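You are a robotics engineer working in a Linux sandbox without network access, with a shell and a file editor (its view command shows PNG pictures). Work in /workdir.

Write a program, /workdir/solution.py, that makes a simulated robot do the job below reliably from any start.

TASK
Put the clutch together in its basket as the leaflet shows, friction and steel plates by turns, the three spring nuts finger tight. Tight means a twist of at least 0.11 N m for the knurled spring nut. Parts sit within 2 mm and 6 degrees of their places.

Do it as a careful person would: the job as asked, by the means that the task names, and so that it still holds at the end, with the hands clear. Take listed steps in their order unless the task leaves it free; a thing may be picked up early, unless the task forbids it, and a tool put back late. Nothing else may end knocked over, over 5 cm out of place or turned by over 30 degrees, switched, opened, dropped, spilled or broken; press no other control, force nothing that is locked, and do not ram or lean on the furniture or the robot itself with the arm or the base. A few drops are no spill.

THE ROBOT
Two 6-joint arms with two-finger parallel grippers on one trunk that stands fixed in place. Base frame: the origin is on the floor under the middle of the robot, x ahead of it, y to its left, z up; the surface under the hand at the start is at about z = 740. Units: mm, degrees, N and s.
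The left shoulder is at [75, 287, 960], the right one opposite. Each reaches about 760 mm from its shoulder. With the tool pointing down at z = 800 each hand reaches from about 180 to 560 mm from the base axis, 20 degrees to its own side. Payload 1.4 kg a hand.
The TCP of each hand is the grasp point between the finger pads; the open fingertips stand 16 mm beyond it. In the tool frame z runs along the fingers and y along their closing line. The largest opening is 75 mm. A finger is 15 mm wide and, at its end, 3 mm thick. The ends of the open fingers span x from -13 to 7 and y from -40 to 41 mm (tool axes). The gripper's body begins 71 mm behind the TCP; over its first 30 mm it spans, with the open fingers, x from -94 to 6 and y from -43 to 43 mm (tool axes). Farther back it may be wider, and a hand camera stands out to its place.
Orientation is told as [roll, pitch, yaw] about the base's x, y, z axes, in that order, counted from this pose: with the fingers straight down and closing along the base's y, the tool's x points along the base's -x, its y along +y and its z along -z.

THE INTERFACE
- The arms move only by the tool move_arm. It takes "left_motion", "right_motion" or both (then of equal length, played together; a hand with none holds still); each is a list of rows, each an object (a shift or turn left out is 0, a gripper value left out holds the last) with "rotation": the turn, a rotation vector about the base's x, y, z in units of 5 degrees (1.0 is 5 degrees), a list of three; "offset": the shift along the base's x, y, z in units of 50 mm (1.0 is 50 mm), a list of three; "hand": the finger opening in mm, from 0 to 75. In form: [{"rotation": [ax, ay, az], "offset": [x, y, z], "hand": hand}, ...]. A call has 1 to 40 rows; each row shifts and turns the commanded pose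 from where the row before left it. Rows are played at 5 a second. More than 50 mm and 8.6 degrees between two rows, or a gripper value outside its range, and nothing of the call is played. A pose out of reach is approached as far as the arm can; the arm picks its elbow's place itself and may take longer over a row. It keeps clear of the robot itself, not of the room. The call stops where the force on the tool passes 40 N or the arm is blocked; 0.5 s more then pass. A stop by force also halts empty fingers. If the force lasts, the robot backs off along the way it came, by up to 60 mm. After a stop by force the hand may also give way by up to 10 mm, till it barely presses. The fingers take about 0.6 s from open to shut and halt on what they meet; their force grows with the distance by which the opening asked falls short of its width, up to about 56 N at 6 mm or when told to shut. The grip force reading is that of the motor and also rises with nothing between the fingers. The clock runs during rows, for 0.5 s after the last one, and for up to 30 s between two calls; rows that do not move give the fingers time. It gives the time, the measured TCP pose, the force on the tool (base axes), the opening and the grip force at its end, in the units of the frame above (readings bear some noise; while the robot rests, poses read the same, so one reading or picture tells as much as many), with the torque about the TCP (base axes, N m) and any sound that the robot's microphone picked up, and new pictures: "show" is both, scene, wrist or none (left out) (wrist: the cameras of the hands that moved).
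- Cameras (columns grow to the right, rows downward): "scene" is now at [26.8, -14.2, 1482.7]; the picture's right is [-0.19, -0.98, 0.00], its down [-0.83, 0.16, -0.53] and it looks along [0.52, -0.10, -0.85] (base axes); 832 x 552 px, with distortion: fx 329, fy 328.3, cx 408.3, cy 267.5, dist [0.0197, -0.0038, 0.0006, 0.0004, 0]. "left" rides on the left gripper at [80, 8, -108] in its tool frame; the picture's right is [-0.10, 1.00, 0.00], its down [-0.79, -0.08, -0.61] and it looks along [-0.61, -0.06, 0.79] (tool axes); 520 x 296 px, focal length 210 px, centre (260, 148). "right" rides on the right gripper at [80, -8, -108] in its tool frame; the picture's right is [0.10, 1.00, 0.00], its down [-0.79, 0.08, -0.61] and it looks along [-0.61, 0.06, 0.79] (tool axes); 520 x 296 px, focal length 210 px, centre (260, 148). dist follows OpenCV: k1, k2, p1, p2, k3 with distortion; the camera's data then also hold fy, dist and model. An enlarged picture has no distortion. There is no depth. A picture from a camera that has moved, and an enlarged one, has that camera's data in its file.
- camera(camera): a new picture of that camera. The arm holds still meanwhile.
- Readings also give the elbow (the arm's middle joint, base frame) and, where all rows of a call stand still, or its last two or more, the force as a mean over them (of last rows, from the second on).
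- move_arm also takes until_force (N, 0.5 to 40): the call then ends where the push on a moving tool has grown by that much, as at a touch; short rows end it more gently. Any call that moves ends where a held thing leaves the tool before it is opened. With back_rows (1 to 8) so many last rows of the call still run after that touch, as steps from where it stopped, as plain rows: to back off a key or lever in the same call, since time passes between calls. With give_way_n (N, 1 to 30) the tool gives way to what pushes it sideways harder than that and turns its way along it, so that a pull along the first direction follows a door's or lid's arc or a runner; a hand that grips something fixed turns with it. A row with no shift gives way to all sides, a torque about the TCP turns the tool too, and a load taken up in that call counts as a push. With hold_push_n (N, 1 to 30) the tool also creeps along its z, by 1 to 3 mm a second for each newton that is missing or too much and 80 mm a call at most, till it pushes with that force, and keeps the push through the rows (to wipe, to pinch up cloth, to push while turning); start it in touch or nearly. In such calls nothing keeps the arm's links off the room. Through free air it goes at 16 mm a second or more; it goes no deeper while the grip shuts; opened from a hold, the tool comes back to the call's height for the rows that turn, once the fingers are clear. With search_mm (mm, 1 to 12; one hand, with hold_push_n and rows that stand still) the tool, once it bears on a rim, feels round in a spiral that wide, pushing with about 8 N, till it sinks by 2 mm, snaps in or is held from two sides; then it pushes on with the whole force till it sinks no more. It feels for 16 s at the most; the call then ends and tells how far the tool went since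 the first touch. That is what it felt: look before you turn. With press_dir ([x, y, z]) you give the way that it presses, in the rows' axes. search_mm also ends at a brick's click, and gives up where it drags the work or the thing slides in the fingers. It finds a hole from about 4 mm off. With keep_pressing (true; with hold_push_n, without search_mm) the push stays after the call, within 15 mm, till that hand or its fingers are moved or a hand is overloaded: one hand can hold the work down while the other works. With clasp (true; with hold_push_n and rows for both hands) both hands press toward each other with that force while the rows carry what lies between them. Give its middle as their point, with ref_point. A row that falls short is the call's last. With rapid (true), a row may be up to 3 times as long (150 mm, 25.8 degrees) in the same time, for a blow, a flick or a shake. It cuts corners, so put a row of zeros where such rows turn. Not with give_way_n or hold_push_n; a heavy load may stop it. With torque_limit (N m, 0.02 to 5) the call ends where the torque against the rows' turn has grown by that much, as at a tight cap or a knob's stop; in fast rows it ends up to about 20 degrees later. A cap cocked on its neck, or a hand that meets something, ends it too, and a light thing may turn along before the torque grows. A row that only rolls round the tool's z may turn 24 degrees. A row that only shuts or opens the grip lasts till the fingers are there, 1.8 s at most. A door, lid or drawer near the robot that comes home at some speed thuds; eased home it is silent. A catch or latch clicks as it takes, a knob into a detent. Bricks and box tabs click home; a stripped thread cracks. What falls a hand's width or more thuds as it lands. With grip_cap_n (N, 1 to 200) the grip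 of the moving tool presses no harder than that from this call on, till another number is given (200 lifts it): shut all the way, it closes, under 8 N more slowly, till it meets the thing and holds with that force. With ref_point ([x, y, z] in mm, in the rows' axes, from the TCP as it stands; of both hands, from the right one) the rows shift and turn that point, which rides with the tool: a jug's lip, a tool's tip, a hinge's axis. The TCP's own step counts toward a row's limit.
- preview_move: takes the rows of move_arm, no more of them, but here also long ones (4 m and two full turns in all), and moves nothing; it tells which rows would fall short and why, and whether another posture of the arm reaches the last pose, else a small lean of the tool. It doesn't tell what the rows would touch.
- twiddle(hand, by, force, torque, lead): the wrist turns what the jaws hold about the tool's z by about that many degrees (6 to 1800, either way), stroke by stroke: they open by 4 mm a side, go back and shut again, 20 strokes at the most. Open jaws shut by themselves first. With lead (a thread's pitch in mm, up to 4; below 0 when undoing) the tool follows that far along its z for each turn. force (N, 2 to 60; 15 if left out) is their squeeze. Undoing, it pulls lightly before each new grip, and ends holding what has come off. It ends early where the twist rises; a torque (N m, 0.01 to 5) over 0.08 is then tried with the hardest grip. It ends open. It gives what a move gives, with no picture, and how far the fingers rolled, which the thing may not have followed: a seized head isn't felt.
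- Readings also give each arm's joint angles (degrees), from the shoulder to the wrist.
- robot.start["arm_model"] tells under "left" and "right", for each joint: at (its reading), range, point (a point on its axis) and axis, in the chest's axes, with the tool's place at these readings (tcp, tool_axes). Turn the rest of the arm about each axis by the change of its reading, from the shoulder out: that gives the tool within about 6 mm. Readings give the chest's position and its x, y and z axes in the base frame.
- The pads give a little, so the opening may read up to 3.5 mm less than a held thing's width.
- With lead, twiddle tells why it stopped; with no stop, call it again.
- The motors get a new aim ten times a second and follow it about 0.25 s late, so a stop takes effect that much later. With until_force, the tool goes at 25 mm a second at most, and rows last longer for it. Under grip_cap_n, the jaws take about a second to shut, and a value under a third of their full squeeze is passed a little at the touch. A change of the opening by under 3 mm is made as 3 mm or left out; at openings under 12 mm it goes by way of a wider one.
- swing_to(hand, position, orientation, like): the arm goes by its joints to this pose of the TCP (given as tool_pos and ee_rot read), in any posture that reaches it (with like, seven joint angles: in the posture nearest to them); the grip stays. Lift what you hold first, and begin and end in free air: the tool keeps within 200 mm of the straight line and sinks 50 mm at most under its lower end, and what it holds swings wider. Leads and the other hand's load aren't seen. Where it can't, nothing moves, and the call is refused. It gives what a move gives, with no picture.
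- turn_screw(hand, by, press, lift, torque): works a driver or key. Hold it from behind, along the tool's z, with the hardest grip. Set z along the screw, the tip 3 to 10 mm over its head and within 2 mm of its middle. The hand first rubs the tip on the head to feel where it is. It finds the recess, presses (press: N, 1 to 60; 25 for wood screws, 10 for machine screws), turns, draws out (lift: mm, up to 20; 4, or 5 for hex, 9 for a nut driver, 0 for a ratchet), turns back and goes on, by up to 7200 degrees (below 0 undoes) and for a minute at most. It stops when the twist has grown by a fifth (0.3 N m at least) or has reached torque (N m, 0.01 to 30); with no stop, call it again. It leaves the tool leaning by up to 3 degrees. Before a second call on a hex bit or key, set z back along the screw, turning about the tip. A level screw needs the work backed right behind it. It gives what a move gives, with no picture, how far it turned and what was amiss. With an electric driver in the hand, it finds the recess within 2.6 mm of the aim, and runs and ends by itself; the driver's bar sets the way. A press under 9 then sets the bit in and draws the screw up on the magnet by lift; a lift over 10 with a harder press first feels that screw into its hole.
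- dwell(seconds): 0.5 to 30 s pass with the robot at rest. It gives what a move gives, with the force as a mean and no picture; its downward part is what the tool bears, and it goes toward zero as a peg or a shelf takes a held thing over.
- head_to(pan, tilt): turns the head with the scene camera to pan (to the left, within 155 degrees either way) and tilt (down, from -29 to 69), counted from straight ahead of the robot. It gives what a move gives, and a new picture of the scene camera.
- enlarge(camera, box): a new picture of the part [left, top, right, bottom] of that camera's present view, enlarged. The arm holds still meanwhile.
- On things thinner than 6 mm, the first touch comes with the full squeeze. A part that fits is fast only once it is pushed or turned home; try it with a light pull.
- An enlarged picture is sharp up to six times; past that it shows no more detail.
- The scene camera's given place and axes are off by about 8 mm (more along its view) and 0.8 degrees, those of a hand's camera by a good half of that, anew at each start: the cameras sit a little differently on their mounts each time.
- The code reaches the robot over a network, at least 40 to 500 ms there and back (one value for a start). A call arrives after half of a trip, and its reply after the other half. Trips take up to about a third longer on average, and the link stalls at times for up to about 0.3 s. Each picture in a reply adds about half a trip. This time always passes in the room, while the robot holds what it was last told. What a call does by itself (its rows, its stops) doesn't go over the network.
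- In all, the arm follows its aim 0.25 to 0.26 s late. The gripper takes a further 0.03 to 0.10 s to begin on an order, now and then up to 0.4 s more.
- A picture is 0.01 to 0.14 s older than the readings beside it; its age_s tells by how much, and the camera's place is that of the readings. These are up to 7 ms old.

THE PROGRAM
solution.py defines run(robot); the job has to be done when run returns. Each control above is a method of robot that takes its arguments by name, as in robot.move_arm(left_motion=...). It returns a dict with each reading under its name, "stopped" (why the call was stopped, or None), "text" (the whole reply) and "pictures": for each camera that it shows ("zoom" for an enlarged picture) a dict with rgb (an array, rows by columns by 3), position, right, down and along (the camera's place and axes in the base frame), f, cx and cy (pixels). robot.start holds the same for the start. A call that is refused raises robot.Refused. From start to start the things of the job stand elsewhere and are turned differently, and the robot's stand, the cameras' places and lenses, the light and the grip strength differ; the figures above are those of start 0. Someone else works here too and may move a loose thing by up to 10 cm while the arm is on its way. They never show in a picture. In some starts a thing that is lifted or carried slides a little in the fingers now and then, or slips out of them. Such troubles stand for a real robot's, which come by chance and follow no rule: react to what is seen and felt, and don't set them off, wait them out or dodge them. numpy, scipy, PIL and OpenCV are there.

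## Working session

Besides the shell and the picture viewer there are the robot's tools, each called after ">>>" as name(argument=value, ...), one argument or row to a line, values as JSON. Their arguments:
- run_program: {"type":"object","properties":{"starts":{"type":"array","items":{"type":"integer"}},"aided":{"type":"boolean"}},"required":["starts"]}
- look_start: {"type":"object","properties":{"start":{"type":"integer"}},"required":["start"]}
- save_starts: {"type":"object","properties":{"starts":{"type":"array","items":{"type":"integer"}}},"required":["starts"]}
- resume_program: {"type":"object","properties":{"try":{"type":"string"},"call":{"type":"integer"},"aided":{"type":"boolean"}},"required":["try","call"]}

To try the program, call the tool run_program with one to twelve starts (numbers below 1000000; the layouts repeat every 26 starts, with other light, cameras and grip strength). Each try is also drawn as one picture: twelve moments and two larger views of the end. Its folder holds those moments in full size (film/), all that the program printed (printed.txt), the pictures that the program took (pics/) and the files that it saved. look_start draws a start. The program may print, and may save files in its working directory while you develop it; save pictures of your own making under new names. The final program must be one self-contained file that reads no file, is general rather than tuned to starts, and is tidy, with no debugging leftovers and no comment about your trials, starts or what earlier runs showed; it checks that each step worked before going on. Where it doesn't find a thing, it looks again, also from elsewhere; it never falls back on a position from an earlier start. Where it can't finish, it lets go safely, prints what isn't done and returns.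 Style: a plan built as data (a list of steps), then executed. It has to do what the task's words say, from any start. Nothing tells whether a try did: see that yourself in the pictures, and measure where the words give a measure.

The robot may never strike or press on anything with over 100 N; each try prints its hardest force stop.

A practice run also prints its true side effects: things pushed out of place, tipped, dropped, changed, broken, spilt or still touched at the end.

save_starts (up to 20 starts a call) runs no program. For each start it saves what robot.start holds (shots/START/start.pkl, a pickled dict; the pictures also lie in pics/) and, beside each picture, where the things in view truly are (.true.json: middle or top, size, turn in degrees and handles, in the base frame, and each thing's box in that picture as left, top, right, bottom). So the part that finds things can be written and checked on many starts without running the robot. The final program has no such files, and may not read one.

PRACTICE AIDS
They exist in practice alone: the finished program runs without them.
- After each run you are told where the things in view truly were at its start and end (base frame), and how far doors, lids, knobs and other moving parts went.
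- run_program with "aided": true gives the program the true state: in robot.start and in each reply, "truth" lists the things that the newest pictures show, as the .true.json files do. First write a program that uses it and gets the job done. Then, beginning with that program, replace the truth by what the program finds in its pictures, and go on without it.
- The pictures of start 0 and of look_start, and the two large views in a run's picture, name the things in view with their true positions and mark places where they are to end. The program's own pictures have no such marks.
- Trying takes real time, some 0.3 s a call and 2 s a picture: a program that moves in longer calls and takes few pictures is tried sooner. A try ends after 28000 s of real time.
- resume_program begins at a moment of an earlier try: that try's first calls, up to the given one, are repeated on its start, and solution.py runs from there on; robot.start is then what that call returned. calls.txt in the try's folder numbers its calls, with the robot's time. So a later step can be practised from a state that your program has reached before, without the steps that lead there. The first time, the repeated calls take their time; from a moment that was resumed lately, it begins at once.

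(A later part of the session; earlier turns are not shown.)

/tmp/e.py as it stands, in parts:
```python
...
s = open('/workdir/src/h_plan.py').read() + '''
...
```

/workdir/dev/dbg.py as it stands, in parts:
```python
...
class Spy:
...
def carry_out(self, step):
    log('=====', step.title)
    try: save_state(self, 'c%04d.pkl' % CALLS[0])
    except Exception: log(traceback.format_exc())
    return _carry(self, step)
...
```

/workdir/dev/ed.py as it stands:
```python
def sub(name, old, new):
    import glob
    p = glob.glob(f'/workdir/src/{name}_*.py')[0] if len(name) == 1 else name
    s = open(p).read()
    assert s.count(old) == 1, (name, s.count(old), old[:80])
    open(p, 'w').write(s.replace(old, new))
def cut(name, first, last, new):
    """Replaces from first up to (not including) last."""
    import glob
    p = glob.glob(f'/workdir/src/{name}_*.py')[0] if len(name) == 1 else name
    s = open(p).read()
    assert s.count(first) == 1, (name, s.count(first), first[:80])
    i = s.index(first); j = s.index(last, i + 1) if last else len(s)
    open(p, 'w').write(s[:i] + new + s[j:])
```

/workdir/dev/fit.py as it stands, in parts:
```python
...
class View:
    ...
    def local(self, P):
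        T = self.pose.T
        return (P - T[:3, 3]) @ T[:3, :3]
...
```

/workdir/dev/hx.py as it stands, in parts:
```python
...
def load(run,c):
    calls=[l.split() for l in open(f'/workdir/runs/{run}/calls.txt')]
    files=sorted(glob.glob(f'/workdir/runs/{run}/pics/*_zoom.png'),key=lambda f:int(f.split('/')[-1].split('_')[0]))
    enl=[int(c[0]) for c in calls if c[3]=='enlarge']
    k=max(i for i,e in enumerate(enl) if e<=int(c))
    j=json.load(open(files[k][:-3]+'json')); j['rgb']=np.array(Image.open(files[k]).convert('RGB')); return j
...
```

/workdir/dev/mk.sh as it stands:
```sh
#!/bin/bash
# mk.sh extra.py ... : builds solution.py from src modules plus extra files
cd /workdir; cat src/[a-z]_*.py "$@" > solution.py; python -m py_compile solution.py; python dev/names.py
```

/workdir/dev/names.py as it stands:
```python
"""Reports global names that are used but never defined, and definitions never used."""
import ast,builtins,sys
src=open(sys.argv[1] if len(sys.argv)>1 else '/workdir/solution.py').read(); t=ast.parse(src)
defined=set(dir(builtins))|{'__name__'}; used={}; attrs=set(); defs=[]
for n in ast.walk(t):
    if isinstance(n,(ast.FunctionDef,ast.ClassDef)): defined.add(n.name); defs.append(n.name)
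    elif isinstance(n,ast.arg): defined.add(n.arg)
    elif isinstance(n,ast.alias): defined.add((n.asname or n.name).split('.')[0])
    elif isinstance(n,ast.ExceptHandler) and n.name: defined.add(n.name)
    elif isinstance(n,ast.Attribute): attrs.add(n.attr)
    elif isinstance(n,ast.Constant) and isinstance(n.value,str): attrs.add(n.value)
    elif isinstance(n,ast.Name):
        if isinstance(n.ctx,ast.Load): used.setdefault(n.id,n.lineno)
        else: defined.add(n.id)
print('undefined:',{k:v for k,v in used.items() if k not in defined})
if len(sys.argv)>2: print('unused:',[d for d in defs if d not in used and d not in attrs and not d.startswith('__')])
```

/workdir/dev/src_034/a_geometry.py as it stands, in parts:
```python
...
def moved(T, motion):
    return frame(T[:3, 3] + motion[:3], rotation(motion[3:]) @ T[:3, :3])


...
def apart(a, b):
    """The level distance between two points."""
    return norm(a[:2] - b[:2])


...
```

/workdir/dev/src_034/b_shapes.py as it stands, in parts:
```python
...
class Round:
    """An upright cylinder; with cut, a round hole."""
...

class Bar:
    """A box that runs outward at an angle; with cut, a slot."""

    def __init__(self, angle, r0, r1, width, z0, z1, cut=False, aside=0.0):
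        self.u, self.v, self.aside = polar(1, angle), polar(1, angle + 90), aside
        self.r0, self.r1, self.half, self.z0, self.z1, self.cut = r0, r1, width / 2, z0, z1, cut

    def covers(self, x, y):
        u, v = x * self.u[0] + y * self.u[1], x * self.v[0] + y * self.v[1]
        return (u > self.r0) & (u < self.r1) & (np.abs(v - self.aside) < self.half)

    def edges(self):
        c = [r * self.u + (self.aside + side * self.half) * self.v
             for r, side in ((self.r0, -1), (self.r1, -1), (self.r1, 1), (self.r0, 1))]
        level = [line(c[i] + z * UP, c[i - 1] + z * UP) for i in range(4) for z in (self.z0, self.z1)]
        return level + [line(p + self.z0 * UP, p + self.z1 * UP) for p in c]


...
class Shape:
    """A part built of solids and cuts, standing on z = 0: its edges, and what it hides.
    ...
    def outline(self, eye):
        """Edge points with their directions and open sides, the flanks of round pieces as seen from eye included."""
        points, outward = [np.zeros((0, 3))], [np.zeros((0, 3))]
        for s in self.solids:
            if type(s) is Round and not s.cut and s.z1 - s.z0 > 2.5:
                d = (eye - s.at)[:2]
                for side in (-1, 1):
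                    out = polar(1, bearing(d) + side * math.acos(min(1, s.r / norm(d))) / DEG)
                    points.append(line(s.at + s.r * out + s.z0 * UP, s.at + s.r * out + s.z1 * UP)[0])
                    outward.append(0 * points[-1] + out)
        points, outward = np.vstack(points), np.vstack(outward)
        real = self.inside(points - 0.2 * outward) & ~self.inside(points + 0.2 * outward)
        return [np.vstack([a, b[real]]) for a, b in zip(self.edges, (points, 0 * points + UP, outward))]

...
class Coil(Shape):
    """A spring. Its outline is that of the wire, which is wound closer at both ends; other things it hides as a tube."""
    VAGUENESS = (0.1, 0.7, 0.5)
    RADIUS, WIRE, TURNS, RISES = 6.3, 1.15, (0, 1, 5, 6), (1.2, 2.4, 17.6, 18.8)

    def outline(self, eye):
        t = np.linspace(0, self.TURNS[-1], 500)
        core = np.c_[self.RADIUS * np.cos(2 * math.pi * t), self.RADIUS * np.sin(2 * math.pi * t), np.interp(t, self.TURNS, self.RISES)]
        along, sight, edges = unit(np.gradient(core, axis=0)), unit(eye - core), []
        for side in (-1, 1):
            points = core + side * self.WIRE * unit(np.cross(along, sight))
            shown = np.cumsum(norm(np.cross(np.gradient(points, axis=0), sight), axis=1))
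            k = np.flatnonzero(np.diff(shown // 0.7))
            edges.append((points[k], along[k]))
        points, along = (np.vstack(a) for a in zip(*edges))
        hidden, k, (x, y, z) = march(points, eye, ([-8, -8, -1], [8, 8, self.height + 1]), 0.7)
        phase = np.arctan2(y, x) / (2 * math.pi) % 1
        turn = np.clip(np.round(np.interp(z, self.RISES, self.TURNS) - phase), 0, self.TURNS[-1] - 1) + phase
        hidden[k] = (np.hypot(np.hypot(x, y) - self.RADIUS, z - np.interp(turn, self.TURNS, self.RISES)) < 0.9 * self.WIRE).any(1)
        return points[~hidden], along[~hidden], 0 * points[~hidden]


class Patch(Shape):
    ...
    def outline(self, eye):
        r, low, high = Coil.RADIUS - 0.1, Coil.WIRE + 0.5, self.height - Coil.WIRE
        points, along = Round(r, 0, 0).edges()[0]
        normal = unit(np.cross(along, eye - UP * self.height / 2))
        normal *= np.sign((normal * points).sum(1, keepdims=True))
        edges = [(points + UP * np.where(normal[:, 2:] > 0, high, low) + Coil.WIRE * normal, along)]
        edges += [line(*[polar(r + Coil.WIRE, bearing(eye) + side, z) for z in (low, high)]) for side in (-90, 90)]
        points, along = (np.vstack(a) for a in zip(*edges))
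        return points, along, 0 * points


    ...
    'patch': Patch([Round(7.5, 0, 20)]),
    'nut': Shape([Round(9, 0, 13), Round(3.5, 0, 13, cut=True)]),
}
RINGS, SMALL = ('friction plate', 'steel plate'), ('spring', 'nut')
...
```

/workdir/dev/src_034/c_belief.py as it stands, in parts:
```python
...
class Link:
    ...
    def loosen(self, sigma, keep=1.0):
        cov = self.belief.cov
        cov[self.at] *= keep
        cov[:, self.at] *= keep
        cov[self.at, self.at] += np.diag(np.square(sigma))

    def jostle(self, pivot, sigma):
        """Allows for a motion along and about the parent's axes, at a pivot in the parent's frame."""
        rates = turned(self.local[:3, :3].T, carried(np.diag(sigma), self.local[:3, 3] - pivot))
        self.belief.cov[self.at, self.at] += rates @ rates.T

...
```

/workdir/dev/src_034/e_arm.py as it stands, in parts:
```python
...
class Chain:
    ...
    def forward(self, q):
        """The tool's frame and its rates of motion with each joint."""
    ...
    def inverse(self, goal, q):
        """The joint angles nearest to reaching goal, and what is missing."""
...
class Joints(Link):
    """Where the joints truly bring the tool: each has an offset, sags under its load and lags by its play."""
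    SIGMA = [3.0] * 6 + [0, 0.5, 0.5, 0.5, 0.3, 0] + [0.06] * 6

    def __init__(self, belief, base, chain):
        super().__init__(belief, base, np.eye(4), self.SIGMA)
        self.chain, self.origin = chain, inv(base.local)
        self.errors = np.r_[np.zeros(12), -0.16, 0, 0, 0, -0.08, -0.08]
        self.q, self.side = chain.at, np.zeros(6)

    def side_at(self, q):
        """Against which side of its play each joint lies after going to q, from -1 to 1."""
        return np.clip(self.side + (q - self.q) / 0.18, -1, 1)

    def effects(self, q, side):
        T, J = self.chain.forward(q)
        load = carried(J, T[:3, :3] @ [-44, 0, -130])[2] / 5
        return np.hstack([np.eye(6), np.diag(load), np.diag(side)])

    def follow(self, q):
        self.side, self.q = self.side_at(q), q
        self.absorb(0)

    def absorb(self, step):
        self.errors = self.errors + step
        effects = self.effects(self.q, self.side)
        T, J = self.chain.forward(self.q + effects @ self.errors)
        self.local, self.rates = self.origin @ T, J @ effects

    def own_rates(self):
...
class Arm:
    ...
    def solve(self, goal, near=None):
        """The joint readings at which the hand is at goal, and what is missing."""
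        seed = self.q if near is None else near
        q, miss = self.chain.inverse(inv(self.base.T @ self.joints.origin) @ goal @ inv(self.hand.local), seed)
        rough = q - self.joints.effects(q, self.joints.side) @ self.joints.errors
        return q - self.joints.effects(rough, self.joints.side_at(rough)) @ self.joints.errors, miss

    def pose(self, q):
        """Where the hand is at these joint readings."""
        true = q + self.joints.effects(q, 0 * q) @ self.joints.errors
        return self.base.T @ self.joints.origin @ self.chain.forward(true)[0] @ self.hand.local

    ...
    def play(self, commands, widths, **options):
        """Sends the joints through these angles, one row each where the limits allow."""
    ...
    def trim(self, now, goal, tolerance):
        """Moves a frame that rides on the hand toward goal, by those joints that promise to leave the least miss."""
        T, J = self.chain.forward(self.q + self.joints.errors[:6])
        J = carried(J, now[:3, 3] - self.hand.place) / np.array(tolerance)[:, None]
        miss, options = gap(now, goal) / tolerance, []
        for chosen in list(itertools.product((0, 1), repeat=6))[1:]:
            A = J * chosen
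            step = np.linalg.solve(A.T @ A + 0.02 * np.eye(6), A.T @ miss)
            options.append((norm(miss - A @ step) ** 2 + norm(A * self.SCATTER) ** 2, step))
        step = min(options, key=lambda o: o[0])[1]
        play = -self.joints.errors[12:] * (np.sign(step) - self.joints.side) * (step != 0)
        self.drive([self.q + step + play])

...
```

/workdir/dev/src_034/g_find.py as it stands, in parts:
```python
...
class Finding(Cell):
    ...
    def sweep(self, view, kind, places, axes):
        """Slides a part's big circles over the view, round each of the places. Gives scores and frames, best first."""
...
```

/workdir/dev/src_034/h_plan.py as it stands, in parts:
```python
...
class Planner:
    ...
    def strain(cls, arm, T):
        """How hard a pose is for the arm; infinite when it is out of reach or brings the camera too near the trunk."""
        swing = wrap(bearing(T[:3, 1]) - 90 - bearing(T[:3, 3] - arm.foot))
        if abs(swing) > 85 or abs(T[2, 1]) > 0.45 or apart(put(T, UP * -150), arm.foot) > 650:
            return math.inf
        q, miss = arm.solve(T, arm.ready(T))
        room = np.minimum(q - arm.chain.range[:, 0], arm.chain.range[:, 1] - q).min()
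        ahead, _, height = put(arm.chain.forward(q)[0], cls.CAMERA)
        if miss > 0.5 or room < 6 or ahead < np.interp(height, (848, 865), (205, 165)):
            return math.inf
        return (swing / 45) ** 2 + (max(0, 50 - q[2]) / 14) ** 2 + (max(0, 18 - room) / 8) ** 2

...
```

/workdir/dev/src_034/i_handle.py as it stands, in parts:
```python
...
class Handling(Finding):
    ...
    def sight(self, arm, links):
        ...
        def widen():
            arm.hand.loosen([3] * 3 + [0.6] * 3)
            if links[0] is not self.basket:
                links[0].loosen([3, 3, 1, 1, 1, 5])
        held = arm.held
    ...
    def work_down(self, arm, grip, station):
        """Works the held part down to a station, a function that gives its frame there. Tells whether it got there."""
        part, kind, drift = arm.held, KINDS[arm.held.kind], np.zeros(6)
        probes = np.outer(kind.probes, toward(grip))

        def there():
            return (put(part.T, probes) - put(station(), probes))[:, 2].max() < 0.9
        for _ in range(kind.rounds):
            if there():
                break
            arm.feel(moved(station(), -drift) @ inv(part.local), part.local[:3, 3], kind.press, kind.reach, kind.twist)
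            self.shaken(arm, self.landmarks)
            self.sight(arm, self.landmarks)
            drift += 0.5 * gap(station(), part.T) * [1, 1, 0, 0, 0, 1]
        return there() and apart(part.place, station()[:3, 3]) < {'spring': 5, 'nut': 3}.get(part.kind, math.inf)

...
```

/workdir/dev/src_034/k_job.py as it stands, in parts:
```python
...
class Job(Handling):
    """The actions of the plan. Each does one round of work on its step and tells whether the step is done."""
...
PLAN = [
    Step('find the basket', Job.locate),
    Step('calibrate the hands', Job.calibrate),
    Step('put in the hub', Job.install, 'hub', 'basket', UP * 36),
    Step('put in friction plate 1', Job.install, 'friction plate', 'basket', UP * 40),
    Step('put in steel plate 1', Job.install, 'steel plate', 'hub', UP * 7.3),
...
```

>>> run_program(
  starts=[34,35,36,57],
)

```text
start 34: the program ran to its end; ended at 147 s after 136 calls; force stops 0; side effects: none; picture: runs/038_start34/film.png
truly, at the start (base frame, mm): clutch hub middle [630.0, 155.0, 775.0], turned -90.0 degrees; friction plate middle [630.0, 305.0, 760.0], turned -90.0 degrees; steel clutch plate middle [630.0, -155.0, 759.0], turned -90.0 degrees; friction plate middle [465.0, 305.0, 760.0], turned -90.0 degrees; steel clutch plate middle [630.0, -305.0, 759.0], turned -90.0 degrees; friction plate middle [465.0, 155.0, 760.0], turned -90.0 degrees; pressure plate middle [464.0, -376.0, 759.0], turned 39.0 degrees; clutch spring middle [479.0, -46.0, 759.0], turned -90.0 degrees; clutch spring middle [492.0, -100.0, 759.0], turned 151.0 degrees; clutch spring middle [500.0, -190.0, 759.0], turned -90.0 degrees; knurled spring nut middle [435.0, -47.0, 755.0], turned -98.0 degrees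; knurled spring nut middle [424.0, -139.0, 755.0], turned -93.0 degrees; knurled spring nut middle [400.0, -191.0, 755.0], turned 105.0 degrees; clutch parts board middle [545.0, 0.0, 749.0], turned -90.0 degrees; clutch basket middle [615.0, 0.0, 778.0], turned -90.0 degrees
truly, at the end (base frame, mm): clutch hub middle [630.0, 155.0, 775.0], turned -90.0 degrees; friction plate middle [630.0, 305.0, 760.0], turned -90.0 degrees; steel clutch plate middle [630.0, -155.0, 759.0], turned -90.0 degrees; friction plate middle [465.0, 305.0, 760.0], turned -90.0 degrees; steel clutch plate middle [630.0, -305.0, 759.0], turned -90.0 degrees; friction plate middle [465.0, 155.0, 760.0], turned -90.0 degrees; pressure plate middle [464.0, -376.0, 759.0], turned 39.0 degrees; clutch spring middle [479.0, -46.0, 759.0], turned -90.0 degrees; clutch spring middle [492.0, -100.0, 759.0], turned 151.0 degrees; clutch spring middle [500.0, -190.0, 759.0], turned -90.0 degrees; knurled spring nut middle [435.0, -47.0, 755.0], turned -98.0 degrees; knurled spring nut middle [424.0, -139.0, 755.0], turned -93.0 degrees; knurled spring nut middle [400.0, -191.0, 755.0], turned 105.0 degrees; clutch basket middle [615.0, 0.0, 778.0], turned -90.0 degrees; clutch parts board middle [545.0, 0.0, 749.0], turned -90.0 degrees; leaflet middle [838.0, -131.0, 873.0], turned -93.0 degrees

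start 35: the program ran to its end; ended at 134 s after 138 calls; force stops 0; side effects: none; picture: runs/038_start35/film.png
truly, at the start (base frame, mm): clutch hub middle [688.0, 51.0, 775.0], turned 83.0 degrees; friction plate middle [630.0, 205.0, 760.0], turned -90.0 degrees; steel clutch plate middle [630.0, -255.0, 759.0], turned -90.0 degrees; friction plate middle [465.0, 205.0, 760.0], turned -90.0 degrees; steel clutch plate middle [630.0, -405.0, 759.0], turned -90.0 degrees; friction plate middle [465.0, 55.0, 760.0], turned -90.0 degrees; pressure plate middle [422.0, -431.0, 759.0], turned 3.0 degrees; clutch spring middle [500.0, -190.0, 759.0], turned -90.0 degrees; clutch spring middle [552.0, -236.0, 759.0], turned 155.0 degrees; clutch spring middle [543.0, -302.0, 759.0], turned -167.0 degrees; knurled spring nut middle [481.0, -152.0, 755.0], turned -77.0 degrees; knurled spring nut middle [422.0, -274.0, 755.0], turned -134.0 degrees; knurled spring nut middle [364.0, -287.0, 749.0], turned 86.0 degrees; clutch parts board middle [545.0, -100.0, 749.0], turned -90.0 degrees; clutch basket middle [615.0, -100.0, 778.0], turned -90.0 degrees
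truly, at the end (base frame, mm): clutch hub middle [688.0, 51.0, 775.0], turned 83.0 degrees; friction plate middle [630.0, 205.0, 760.0], turned -90.0 degrees; steel clutch plate middle [630.0, -255.0, 759.0], turned -90.0 degrees; friction plate middle [465.0, 205.0, 760.0], turned -90.0 degrees; steel clutch plate middle [630.0, -405.0, 759.0], turned -90.0 degrees; friction plate middle [465.0, 55.0, 760.0], turned -90.0 degrees; pressure plate middle [422.0, -431.0, 759.0], turned 3.0 degrees; clutch spring middle [500.0, -190.0, 759.0], turned -90.0 degrees; clutch spring middle [552.0, -236.0, 759.0], turned 155.0 degrees; clutch spring middle [543.0, -302.0, 759.0], turned -167.0 degrees; knurled spring nut middle [481.0, -152.0, 755.0], turned -77.0 degrees; knurled spring nut middle [422.0, -274.0, 755.0], turned -134.0 degrees; knurled spring nut middle [364.0, -287.0, 749.0], turned 86.0 degrees; clutch basket middle [615.0, -100.0, 778.0], turned -90.0 degrees; clutch parts board middle [545.0, -100.0, 749.0], turned -90.0 degrees; leaflet middle [838.0, -271.0, 873.0], turned -94.0 degrees

start 36: the program ran to its end; ended at 138 s after 138 calls; force stops 0; side effects: none; picture: runs/038_start36/film.png
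truly, at the start (base frame, mm): clutch hub middle [630.0, 55.0, 775.0], turned -90.0 degrees; friction plate middle [630.0, 205.0, 760.0], turned -90.0 degrees; steel clutch plate middle [630.0, -255.0, 759.0], turned -90.0 degrees; friction plate middle [465.0, 205.0, 760.0], turned -90.0 degrees; steel clutch plate middle [630.0, -405.0, 759.0], turned -90.0 degrees; friction plate middle [465.0, 55.0, 760.0], turned -90.0 degrees; pressure plate middle [462.0, -450.0, 759.0], turned -172.0 degrees; clutch spring middle [534.0, -198.0, 759.0], turned 14.0 degrees; clutch spring middle [527.0, -273.0, 759.0], turned 148.0 degrees; clutch spring middle [539.0, -323.0, 759.0], turned -90.0 degrees; knurled spring nut middle [493.0, -141.0, 755.0], turned 76.0 degrees; knurled spring nut middle [410.0, -222.0, 755.0], turned 100.0 degrees; knurled spring nut middle [382.0, -301.0, 755.0], turned -62.0 degrees; clutch parts board middle [545.0, -100.0, 749.0], turned -90.0 degrees; clutch basket middle [615.0, -100.0, 778.0], turned -90.0 degrees
truly, at the end (base frame, mm): clutch hub middle [630.0, 55.0, 775.0], turned -90.0 degrees; friction plate middle [630.0, 205.0, 760.0], turned -90.0 degrees; steel clutch plate middle [630.0, -255.0, 759.0], turned -90.0 degrees; friction plate middle [465.0, 205.0, 760.0], turned -90.0 degrees; steel clutch plate middle [630.0, -405.0, 759.0], turned -90.0 degrees; friction plate middle [465.0, 55.0, 760.0], turned -90.0 degrees; pressure plate middle [462.0, -450.0, 759.0], turned -172.0 degrees; clutch spring middle [534.0, -198.0, 759.0], turned 14.0 degrees; clutch spring middle [527.0, -273.0, 759.0], turned 148.0 degrees; clutch spring middle [539.0, -323.0, 759.0], turned -90.0 degrees; knurled spring nut middle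 [493.0, -141.0, 755.0], turned 76.0 degrees; knurled spring nut middle [410.0, -222.0, 755.0], turned 100.0 degrees; knurled spring nut middle [382.0, -301.0, 755.0], turned -62.0 degrees; clutch basket middle [615.0, -100.0, 778.0], turned -90.0 degrees; clutch parts board middle [545.0, -100.0, 749.0], turned -90.0 degrees; leaflet middle [848.0, -348.0, 873.0], turned -90.0 degrees

start 57: the program ran to its end; ended at 175 s after 138 calls; force stops 0; side effects: none; picture: runs/038_start57/film.png
truly, at the start (base frame, mm): clutch hub middle [580.0, 155.0, 775.0], turned -90.0 degrees; friction plate middle [580.0, 305.0, 760.0], turned -90.0 degrees; steel clutch plate middle [580.0, -155.0, 759.0], turned -90.0 degrees; friction plate middle [415.0, 305.0, 760.0], turned -90.0 degrees; steel clutch plate middle [580.0, -305.0, 759.0], turned -90.0 degrees; friction plate middle [415.0, 155.0, 760.0], turned -90.0 degrees; pressure plate middle [354.0, -305.0, 759.0], turned 109.0 degrees; clutch spring middle [427.0, -59.0, 759.0], turned 168.0 degrees; clutch spring middle [480.0, -149.0, 759.0], turned 141.0 degrees; clutch spring middle [460.0, -267.0, 759.0], turned 50.0 degrees; knurled spring nut middle [391.0, -41.0, 755.0], turned -126.0 degrees; knurled spring nut middle [380.0, -156.0, 755.0], turned 102.0 degrees; knurled spring nut middle [354.0, -210.0, 755.0], turned -174.0 degrees; clutch parts board middle [495.0, 0.0, 749.0], turned -90.0 degrees; clutch basket middle [565.0, 0.0, 778.0], turned -90.0 degrees
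truly, at the end (base frame, mm): clutch hub middle [580.0, 155.0, 775.0], turned -90.0 degrees; friction plate middle [580.0, 305.0, 760.0], turned -90.0 degrees; steel clutch plate middle [580.0, -155.0, 759.0], turned -90.0 degrees; friction plate middle [415.0, 305.0, 760.0], turned -90.0 degrees; steel clutch plate middle [580.0, -305.0, 759.0], turned -90.0 degrees; friction plate middle [415.0, 155.0, 760.0], turned -90.0 degrees; pressure plate middle [354.0, -305.0, 759.0], turned 109.0 degrees; clutch spring middle [427.0, -59.0, 759.0], turned 168.0 degrees; clutch spring middle [480.0, -149.0, 759.0], turned 141.0 degrees; clutch spring middle [460.0, -267.0, 759.0], turned 50.0 degrees; knurled spring nut middle [391.0, -41.0, 755.0], turned -126.0 degrees; knurled spring nut middle [380.0, -156.0, 755.0], turned 102.0 degrees; knurled spring nut middle [354.0, -210.0, 755.0], turned -174.0 degrees; clutch basket middle [565.0, 0.0, 778.0], turned -90.0 degrees; clutch parts board middle [495.0, 0.0, 749.0], turned -90.0 degrees; leaflet middle [809.0, -241.0, 873.0], turned -86.0 degrees
```

```bash
cd /workdir && cat > dev/v6.py <<'E'
import pickle,glob,numpy as np
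np.set_printoptions(precision=1,suppress=True,linewidth=200)
for r in sorted(glob.glob('runs/038_start*')):
    d=pickle.load(open(r+'/sweep.pkl','rb'))
    for side in ('left','right'):
        a=[x for x in d if x[0]==side]
        print(r[-2:],side,'base',a[0][5][:3],'err',a[0][6],'basket',a[0][7][:3,3])
        for sw in (0,25,-25):
            b=[x for x in a if x[1]==sw and x[3]>0.42]
            if len(b)<4: continue
            e=np.array([x[4] for x in b]); e=e-e[0]; u=e[-1,:3]/np.linalg.norm(e[-1,:3])
            print('  ',e[-1],' '.join('%d:%.1f'%(x[2][2],v[:3]@u) for x,v in zip(b,e)))
E
python dev/v6.py
```

```text
34 left base [-3.7 -4.6  4.7] err [-0.   0.6 -0.2  1.1  0.1 -1.8] basket [607.2  -4.6 746.4]
   [-2.7  0.7 -0.9 -0.2  0.2 -0. ] 74:0.0 63:-0.9 57:-1.2 51:-1.3 43:-1.2 35:-0.8 28:1.3 25:2.9
   [-5.4 -1.  -3.  -0.1  0.3 -0.4] 74:0.0 61:-0.0 56:-0.6 49:-0.4 44:-0.5 38:-0.2 34:0.1 21:6.3
   [-2.6 -0.2 -0.6  0.3  0.3  0.3] 74:0.0 62:0.0 56:-0.3 50:-0.5 44:-0.1 38:0.4 32:0.1 28:2.7
34 right base [-17.2  -1.7   1.9] err [ 0.2 -0.2  0.4 -2.4  0.8 -2.8] basket [607.2  -4.6 746.4]
   [ 0.9  0.3 -2.6 -0.   0.1 -0.1] 75:0.0 62:0.7 55:0.6 49:0.7 44:1.0 37:1.7 31:1.8 27:2.8
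   [ 0.1 -0.4 -2.1 -0.1  0.2 -0. ] 74:0.0 61:-0.6 56:-0.5 49:-0.3 43:-0.5 38:-0.2 30:0.1 28:2.1
   [ 0.6 -1.5 -1.2  0.1  0.   0.1] 75:0.0 62:-0.2 56:-0.4 49:0.3 44:0.3 39:1.0 33:0.9 26:2.0
35 left base [-9.4  1.3  5.7] err [ 0.2  0.5 -0.2  1.5  0.6  0.1] basket [ 600.2 -101.6  747. ]
   [-1.   1.1  1.8  0.   0.   0.1] 74:0.0 62:0.9 56:1.4 50:2.1 44:1.8 38:1.9 33:2.3 27:2.3
   [-0.4  0.6  0.8  0.  -0.1 -0.1] 74:0.0 61:-0.4 56:0.0 49:-0.1 46:0.1 36:0.5 32:0.8 29:1.1
   [-1.8  0.7  1.   0.  -0.   0. ] 74:0.0 61:0.5 56:1.2 50:1.3 43:1.3 38:1.8 33:1.8 29:2.2
35 right base [-7.3  2.8  5.3] err [-0.9  0.9 -0.4  2.9 -0.5  1.7] basket [ 600.2 -101.6  747. ]
   [-8.   1.6 -3.3 -0.1  0.7  0. ] 74:0.0 61:-1.1 56:-1.3 51:-1.2 43:2.1 41:2.9 33:5.9 29:8.8
   [-8.9  0.9 -3.5  0.2  0.4 -0. ] 74:0.0 61:-0.2 55:-1.3 48:0.2 43:2.1 35:6.4 33:7.3 27:9.6
   [-8.3  0.5 -2.6  0.1  0.3 -0. ] 75:0.0 62:-1.1 55:-0.6 50:-0.7 44:1.0 37:4.7 35:5.3 27:8.7
36 left base [12.5 -2.6 14.8] err [ 0.1  1.8 -0.9  1.3  2.   0.1] basket [ 627.8 -103.5  746.4]
   [-4.1  2.3  3.1 -0.   0.4  0.1] 75:0.0 62:0.9 56:1.7 48:2.3 45:2.2 39:2.8 33:4.7 31:5.6
   [-2.5  1.7  3.1 -0.   0.1  0.3] 73:0.0 61:1.3 56:1.2 49:2.2 44:2.6 40:2.6 34:3.9 30:4.3
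   [-7.7  1.4  2.3 -0.1  0.4  0.2] 73:0.0 60:0.6 54:0.5 50:1.1 43:1.7 37:3.4 34:4.4 23:8.2
36 right base [-10.2   1.    1.2] err [-0.   0.3 -1.  -3.8  0.8 -2.9] basket [ 627.8 -103.5  746.4]
   [17.5 -7.9 -6.9 -0.4  0.6 -1. ] 75:0.0 63:0.7 54:1.3 49:4.5 43:7.4 36:12.7 35:13.8 21:20.4
   [16.  -6.4 -7.7 -0.2  0.7 -0.8] 74:0.0 62:0.4 55:1.2 50:3.7 43:7.6 37:11.9 35:12.7 22:18.9
   [13.5 -6.8 -7.2 -0.3  0.5 -0.7] 74:0.0 63:-0.5 55:-0.5 50:0.7 43:6.3 37:11.2 30:15.1 26:16.7
57 left base [ 2.1 -8.8  1.8] err [ 1.9  0.5 -0.2  0.6  1.8 -0.9] basket [556.8 -23.2 745.5]
   [-0.3 -0.   0.9 -0.2  0.1  0.1] 75:0.0 62:0.8 54:1.3 49:1.2 43:1.1 38:1.3 32:0.9 26:1.0
   [-0.4  0.6  0.4  0.2 -0.2  0.1] 75:0.0 61:0.6 55:0.2 49:0.2 43:0.6 39:0.4 33:0.5 27:0.8
   [-1.4  0.1 -0.8  0.1 -0.2  0.1] 74:0.0 60:0.1 55:0.6 48:0.9 43:0.3 35:0.6 31:0.8 25:1.6
57 right base [-34.2  -9.1   1.4] err [-1.3 -0.1 -0.6 -3.3 -0.2 -2.1] basket [556.8 -23.2 745.5]
   [12.8 -4.3 -3.9 -0.2  0.6 -0.6] 74:0.0 62:0.2 56:-0.0 48:1.1 43:2.5 39:5.5 31:11.3 25:14.0
   [12.2 -3.5 -5.2  0.2  0.2 -0.5] 73:0.0 62:0.3 56:-0.3 50:1.0 44:4.5 38:7.2 31:11.6 27:13.7
   [11.3 -5.7 -4.7 -0.   0.1 -0.7] 73:0.0 61:1.6 55:0.3 49:0.3 44:1.7 40:4.1 32:10.9 29:13.5
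```

```bash
cd /workdir && PYTHONPATH=dev python - <<'E'
from ed import *
sub('e', '''sags under its load and lags by its play."""
    SIGMA = [3.0] * 6 + [0, 0.5, 0.5, 0.5, 0.3, 0] + [0.06] * 6
''', '''sags under its load and lags by its play.

    As the elbow straightens, the tool also strays, by a motion of its own over each of three spans of that angle."""
    SIGMA = [3.0] * 6 + [0, 0.5, 0.5, 0.5, 0.3, 0] + [0.06] * 6 + [4.5, 2.5, 2.5, 0.12, 0.2, 0.25] * 3
    ONSETS, SPAN = np.array([57.0, 45.0, 33.0]), 12.0
''')
sub('e', "        self.errors = np.r_[np.zeros(12), -0.16, 0, 0, 0, -0.08, -0.08]\n",
         "        self.errors, self.strays = np.r_[np.zeros(12), -0.16, 0, 0, 0, -0.08, -0.08], np.zeros((3, 6))\n")
sub('e', '''    def follow(self, q):
        self.side, self.q = self.side_at(q), q
        self.absorb(0)

    def absorb(self, step):
        self.errors = self.errors + step
''', '''    def spans(self, q):
        return np.clip((self.ONSETS - q[2]) / self.SPAN, 0, 1)

    def stray(self, q):
        return self.spans(q) @ self.strays

    def follow(self, q):
        self.side, self.q = self.side_at(q), q
        self.absorb(np.zeros(len(self.SIGMA)))

    def absorb(self, step):
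        self.errors, self.strays = self.errors + step[:18], self.strays + step[18:].reshape(3, 6)
''')
sub('e', "        self.local, self.rates = self.origin @ T, J @ effects\n",
 "        self.local = self.origin @ moved(T, self.stray(self.q))\n        self.rates = np.hstack([J @ effects, np.kron(self.spans(self.q), np.eye(6))])\n")
sub('e', '''        seed = self.q if near is None else near
        q, miss = self.chain.inverse(inv(self.base.T @ self.joints.origin) @ goal @ inv(self.hand.local), seed)
''', '''        q, goal = self.q if near is None else near, inv(self.base.T @ self.joints.origin) @ goal @ inv(self.hand.local)
        for _ in range(6):
            stray = self.joints.stray(q)
            q, miss = self.chain.inverse(moved(goal, -stray), q)
            rough = q - self.joints.effects(q, self.joints.side) @ self.joints.errors
            q = q - self.joints.effects(rough, self.joints.side_at(rough)) @ self.joints.errors
            if norm(self.joints.stray(q) - stray) < 0.1 or miss > 25:
                break
        return q, miss
''')
sub('e', '''        rough = q - self.joints.effects(q, self.joints.side) @ self.joints.errors
        return q - self.joints.effects(rough, self.joints.side_at(rough)) @ self.joints.errors, miss
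''', '')
sub('e', "self.joints.origin @ self.chain.forward(true)[0] @ self.hand.local", "self.joints.origin @ moved(self.chain.forward(true)[0], self.joints.stray(q)) @ self.hand.local")
sub('e', '''        T, J = self.chain.forward(self.q + self.joints.errors[:6])
''', '''        J = self.chain.forward(self.q + self.joints.errors[:6])[1]
        J[:, 2] += self.joints.stray(self.q + 0.5) - self.joints.stray(self.q - 0.5)
''')
sub('b', '''class Bar:
''', '''class Knurled(Toothed):
    """A round piece of which only the flanks show clearly."""


class Bar:
''')
sub('b', "if type(s) is Round and not s.cut", "if type(s) in (Round, Knurled) and not s.cut")
sub('b', "'nut': Shape([Round(9, 0, 13), Round(3.5", "'nut': Shape([Round(9, 0, 13), Knurled(9.25, 1.3, 11.7), Round(3.5")
sub('b', "6.3, 1.15, (0, 1, 5, 6), (1.2, 2.4, 17.6, 18.8)", "6.39, 1.17, (0, 1, 5, 6), (1.08, 2.3, 17.7, 18.92)")
sub('b', "Coil.RADIUS - 0.1,", "Coil.RADIUS - 0.2,")
sub('i', '''        for _ in range(kind.rounds):
            if there():
                break
''', '''        for _ in range(kind.rounds):
            if there() or part.kind in SMALL and apart(part.place, station()[:3, 3]) > 6.5:
                break
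''')
E
sed -n '/def solve/,/def track/p' src/e_arm.py; cat src/g_find.py | sed -n 1,163p | grep -n "solids\|Coil\|lying\|90" 
```

```text
    def solve(self, goal, near=None):
        """The joint readings at which the hand is at goal, and what is missing."""
        q, goal = self.q if near is None else near, inv(self.base.T @ self.joints.origin) @ goal @ inv(self.hand.local)
        for _ in range(6):
            stray = self.joints.stray(q)
            q, miss = self.chain.inverse(moved(goal, -stray), q)
            rough = q - self.joints.effects(q, self.joints.side) @ self.joints.errors
            q = q - self.joints.effects(rough, self.joints.side_at(rough)) @ self.joints.errors
            if norm(self.joints.stray(q) - stray) < 0.1 or miss > 25:
                break
        return q, miss

    def pose(self, q):
        """Where the hand is at these joint readings."""
        true = q + self.joints.effects(q, 0 * q) @ self.joints.errors
        return self.base.T @ self.joints.origin @ moved(self.chain.forward(true)[0], self.joints.stray(q)) @ self.hand.local

    def track(self, goals):
15:    REGION = (-320, 190), (-480, 480)
38:        circles = [s.edges()[1] for s in SHAPES[kind].solids if type(s) is Round and s.r > 25]
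79:        """Guesses for a big part that is shown at T: as it is given there, and lying flat."""
107:        """Guesses for a spring or nut that is shown at uv: standing, leaning or lying."""
109:        middle, radius, guesses = UP * shape.height / 2, shape.solids[0].r, []
116:        for angle, toward in [(0, 0)] + [(40, a) for a in range(0, 360, 60)] + [(90, a) for a in range(0, 180, 30)]:
119:            sigma = {0: [4, 4, doubt, 0.3, 0.3, 0], 40: [4, 4, 4, 15, 15, 0], 90: [doubt, 4, 4, 13, 0.5, 0]}[angle]
120:            guesses.append(Guess(kind, frame(place - R @ middle, R), sigma, None, {0: 0.05, 40: -0.03, 90: 0.0}[angle]))
```

```bash
cd /workdir && PYTHONPATH=dev python - <<'E'
from ed import *
sub('i', "links[0].loosen([3, 3, 1, 1, 1, 5])", "links[0].jostle(links[0].local[:3, 3], [3, 3, 1, 1, 1, 5])")
E
cat > dev/y8.py <<'E'

def run(robot):
    job = Job(Spy(robot))
    for s in PLAN[:3]:
        job.carry_out(s); job.todo.pop(0)
    print([a.joints.strays for a in job.arms])
E
dev/mk.sh dev/dbg.py dev/y8.py
```

```text
undefined: {}
```

>>> run_program(
  starts=[36],
)

```text
start 36: the program ran to its end; ended at 147 s after 111 calls; force stops 0; side effects: none; picture: runs/039_start36/film.png
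truly, at the start (base frame, mm): clutch hub middle [630.0, 55.0, 775.0], turned -90.0 degrees; friction plate middle [630.0, 205.0, 760.0], turned -90.0 degrees; steel clutch plate middle [630.0, -255.0, 759.0], turned -90.0 degrees; friction plate middle [465.0, 205.0, 760.0], turned -90.0 degrees; steel clutch plate middle [630.0, -405.0, 759.0], turned -90.0 degrees; friction plate middle [465.0, 55.0, 760.0], turned -90.0 degrees; pressure plate middle [462.0, -450.0, 759.0], turned -172.0 degrees; clutch spring middle [534.0, -198.0, 759.0], turned 14.0 degrees; clutch spring middle [527.0, -273.0, 759.0], turned 148.0 degrees; clutch spring middle [539.0, -323.0, 759.0], turned -90.0 degrees; knurled spring nut middle [493.0, -141.0, 755.0], turned 76.0 degrees; knurled spring nut middle [410.0, -222.0, 755.0], turned 100.0 degrees; knurled spring nut middle [382.0, -301.0, 755.0], turned -62.0 degrees; clutch parts board middle [545.0, -100.0, 749.0], turned -90.0 degrees; clutch basket middle [615.0, -100.0, 778.0], turned -90.0 degrees
truly, at the end (base frame, mm): clutch hub middle [615.0, -101.0, 811.0], turned -90.0 degrees; friction plate middle [630.0, 205.0, 760.0], turned -90.0 degrees; steel clutch plate middle [630.0, -255.0, 759.0], turned -90.0 degrees; friction plate middle [465.0, 205.0, 760.0], turned -90.0 degrees; steel clutch plate middle [630.0, -405.0, 759.0], turned -90.0 degrees; friction plate middle [465.0, 55.0, 760.0], turned -90.0 degrees; pressure plate middle [462.0, -450.0, 759.0], turned -172.0 degrees; clutch spring middle [534.0, -198.0, 759.0], turned 14.0 degrees; clutch spring middle [527.0, -273.0, 759.0], turned 148.0 degrees; clutch spring middle [539.0, -323.0, 759.0], turned -90.0 degrees; knurled spring nut middle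 [493.0, -141.0, 755.0], turned 76.0 degrees; knurled spring nut middle [410.0, -222.0, 755.0], turned 100.0 degrees; knurled spring nut middle [382.0, -301.0, 755.0], turned -62.0 degrees; clutch basket middle [615.0, -100.0, 778.0], turned -90.0 degrees; clutch parts board middle [545.0, -100.0, 749.0], turned -90.0 degrees; leaflet middle [848.0, -348.0, 873.0], turned -90.0 degrees
[array([[ 1.44, -0.15,  0.65, -0.  , -0.02, -0.07],
       [ 1.09,  0.58, -1.29, -0.  , -0.  , -0.03],
       [ 0.  ,  0.  ,  0.  ,  0.  ,  0.  ,  0.  ]]), array([[ 0.75, -1.06, -0.48, -0.  , -0.  , -0.02],
       [10.35, -4.56, -4.08, -0.01,  0.04, -0.09],
       [ 3.24, -1.78, -1.53, -0.  ,  0.02, -0.03]])]
```

```bash
cd /workdir && grep -A24 'take Move' runs/039_start36/log.txt | cut -c1-150
```

```text
    49 c49  take Move(4.6 hub(642.3 52.0 745.7 | 0.2 lean 0.2) right tilt 54 open 60 gc 2.1)
    88 c52   fit 24 z 0.9 0.1s hub 0.52 n261 [ 1.8  2.1 -0.4  0.2 -0.1  0.2]
    90 c54   fit 25 z 4.0 0.2s hub 0.46 n305 [  7.8   6.5 -12.   -0.4   0.4   0.3]
    94 c59   fit 26 z 1.6 0.1s hub 0.48 n299 [ 0.9  1.8 -0.6 -0.2  0.3  0. ]
    98 c64   fit 27 z 1.1 0.1s hub 0.48 n296 [-0.3 -0.2  0.8  0.1 -0.   0.1]
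   101 c68   aligned fingers [ 0.2  0.8  4.  -0.8  1.3 -1. ]
   103 c70   fit 28 z 0.6 0.1s hub 0.46 n205 [-0.7 -0.4 -0.2  0.2 -0.1 -0. ]
   107 c75   fit 29 z 0.3 0.0s hub 0.46 n217 [-0.1 -0.1  0.1  0.   0.1  0.1]
   110 c80   fit 30 z 1.8 0.0s hub 0.47 n220 [ 1.1  0.2 -1.1 -0.   0.1  0. ]
   114 c84   aligned fingers [ 0.1 -0.8 -2.3 -0.4 -0.7  0. ]
   116 c85   grip (0,) 47.0 54.5
   118 c87   fit 31 z 0.5 0.1s hub 0.49 n207 [ 0.2 -0.4 -0.1  0.   0.1 -0. ]
   118 c87  take -> True
   118 c87  set_in right grip [. . .]
   122 c90   fit 32 z 0.2 0.0s hub 0.48 n207 [ 0. -0.  0.  0.  0.  0.]
   122 c91   fit 33 z 1.7 0.0s basket 0.52 n258 [ 2.1  1.3  1.  -0.1  0.  -0. ]
   124 c93   fit 34 z 0.2 0.0s hub 0.49 n207 [-0.  0. -0. -0.  0.  0.]
   124 c94   fit 35 z 0.4 0.0s basket 0.56 n188 [-0.2 -0.   0.1 -0.   0.1 -0.1]
   127 c98   fit 36 z 0.2 0.0s hub 0.49 n207 [-0.  0. -0. -0.  0.  0.]
   127 c99   fit 37 z 1.9 0.0s basket 0.57 n166 [-1.5 -0.1  0.2  0.1  0.  -0.1]
   127 c99   aligned hub [-0.3  1.   1.   0.3  0.3  0. ]
   127 c99   feel [  0.1  -0.8 -14.1  -0.3  -0.3  -0. ] (1.5, 1.5, 2.0)
   134 c101   fit 38 z 0.4 0.0s hub 0.51 n157 [ 0.   0.   0.  -0.1  0.1 -0. ]
   134 c102   fit 39 z 0.7 0.1s basket 0.56 n137 [ 0.3  0.6 -0.6  0.2  0.1 -0.1]
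   134 c102   worked True [-1.1 -0.2 -4.5  0.5  0.   0.2] in hand [-0.9  0.2 -1.7 -0.4  0.7  0.3]
```

```bash
cd /workdir && PYTHONPATH=dev python - <<'E'
from ed import *
sub('h', "(max(0, 50 - q[2]) / 14) ** 2", "(max(0, 50 - q[2]) / 11) ** 2")
E
dev/mk.sh dev/dbg.py; cp -r src dev/src_040
```

```text
undefined: {}
```

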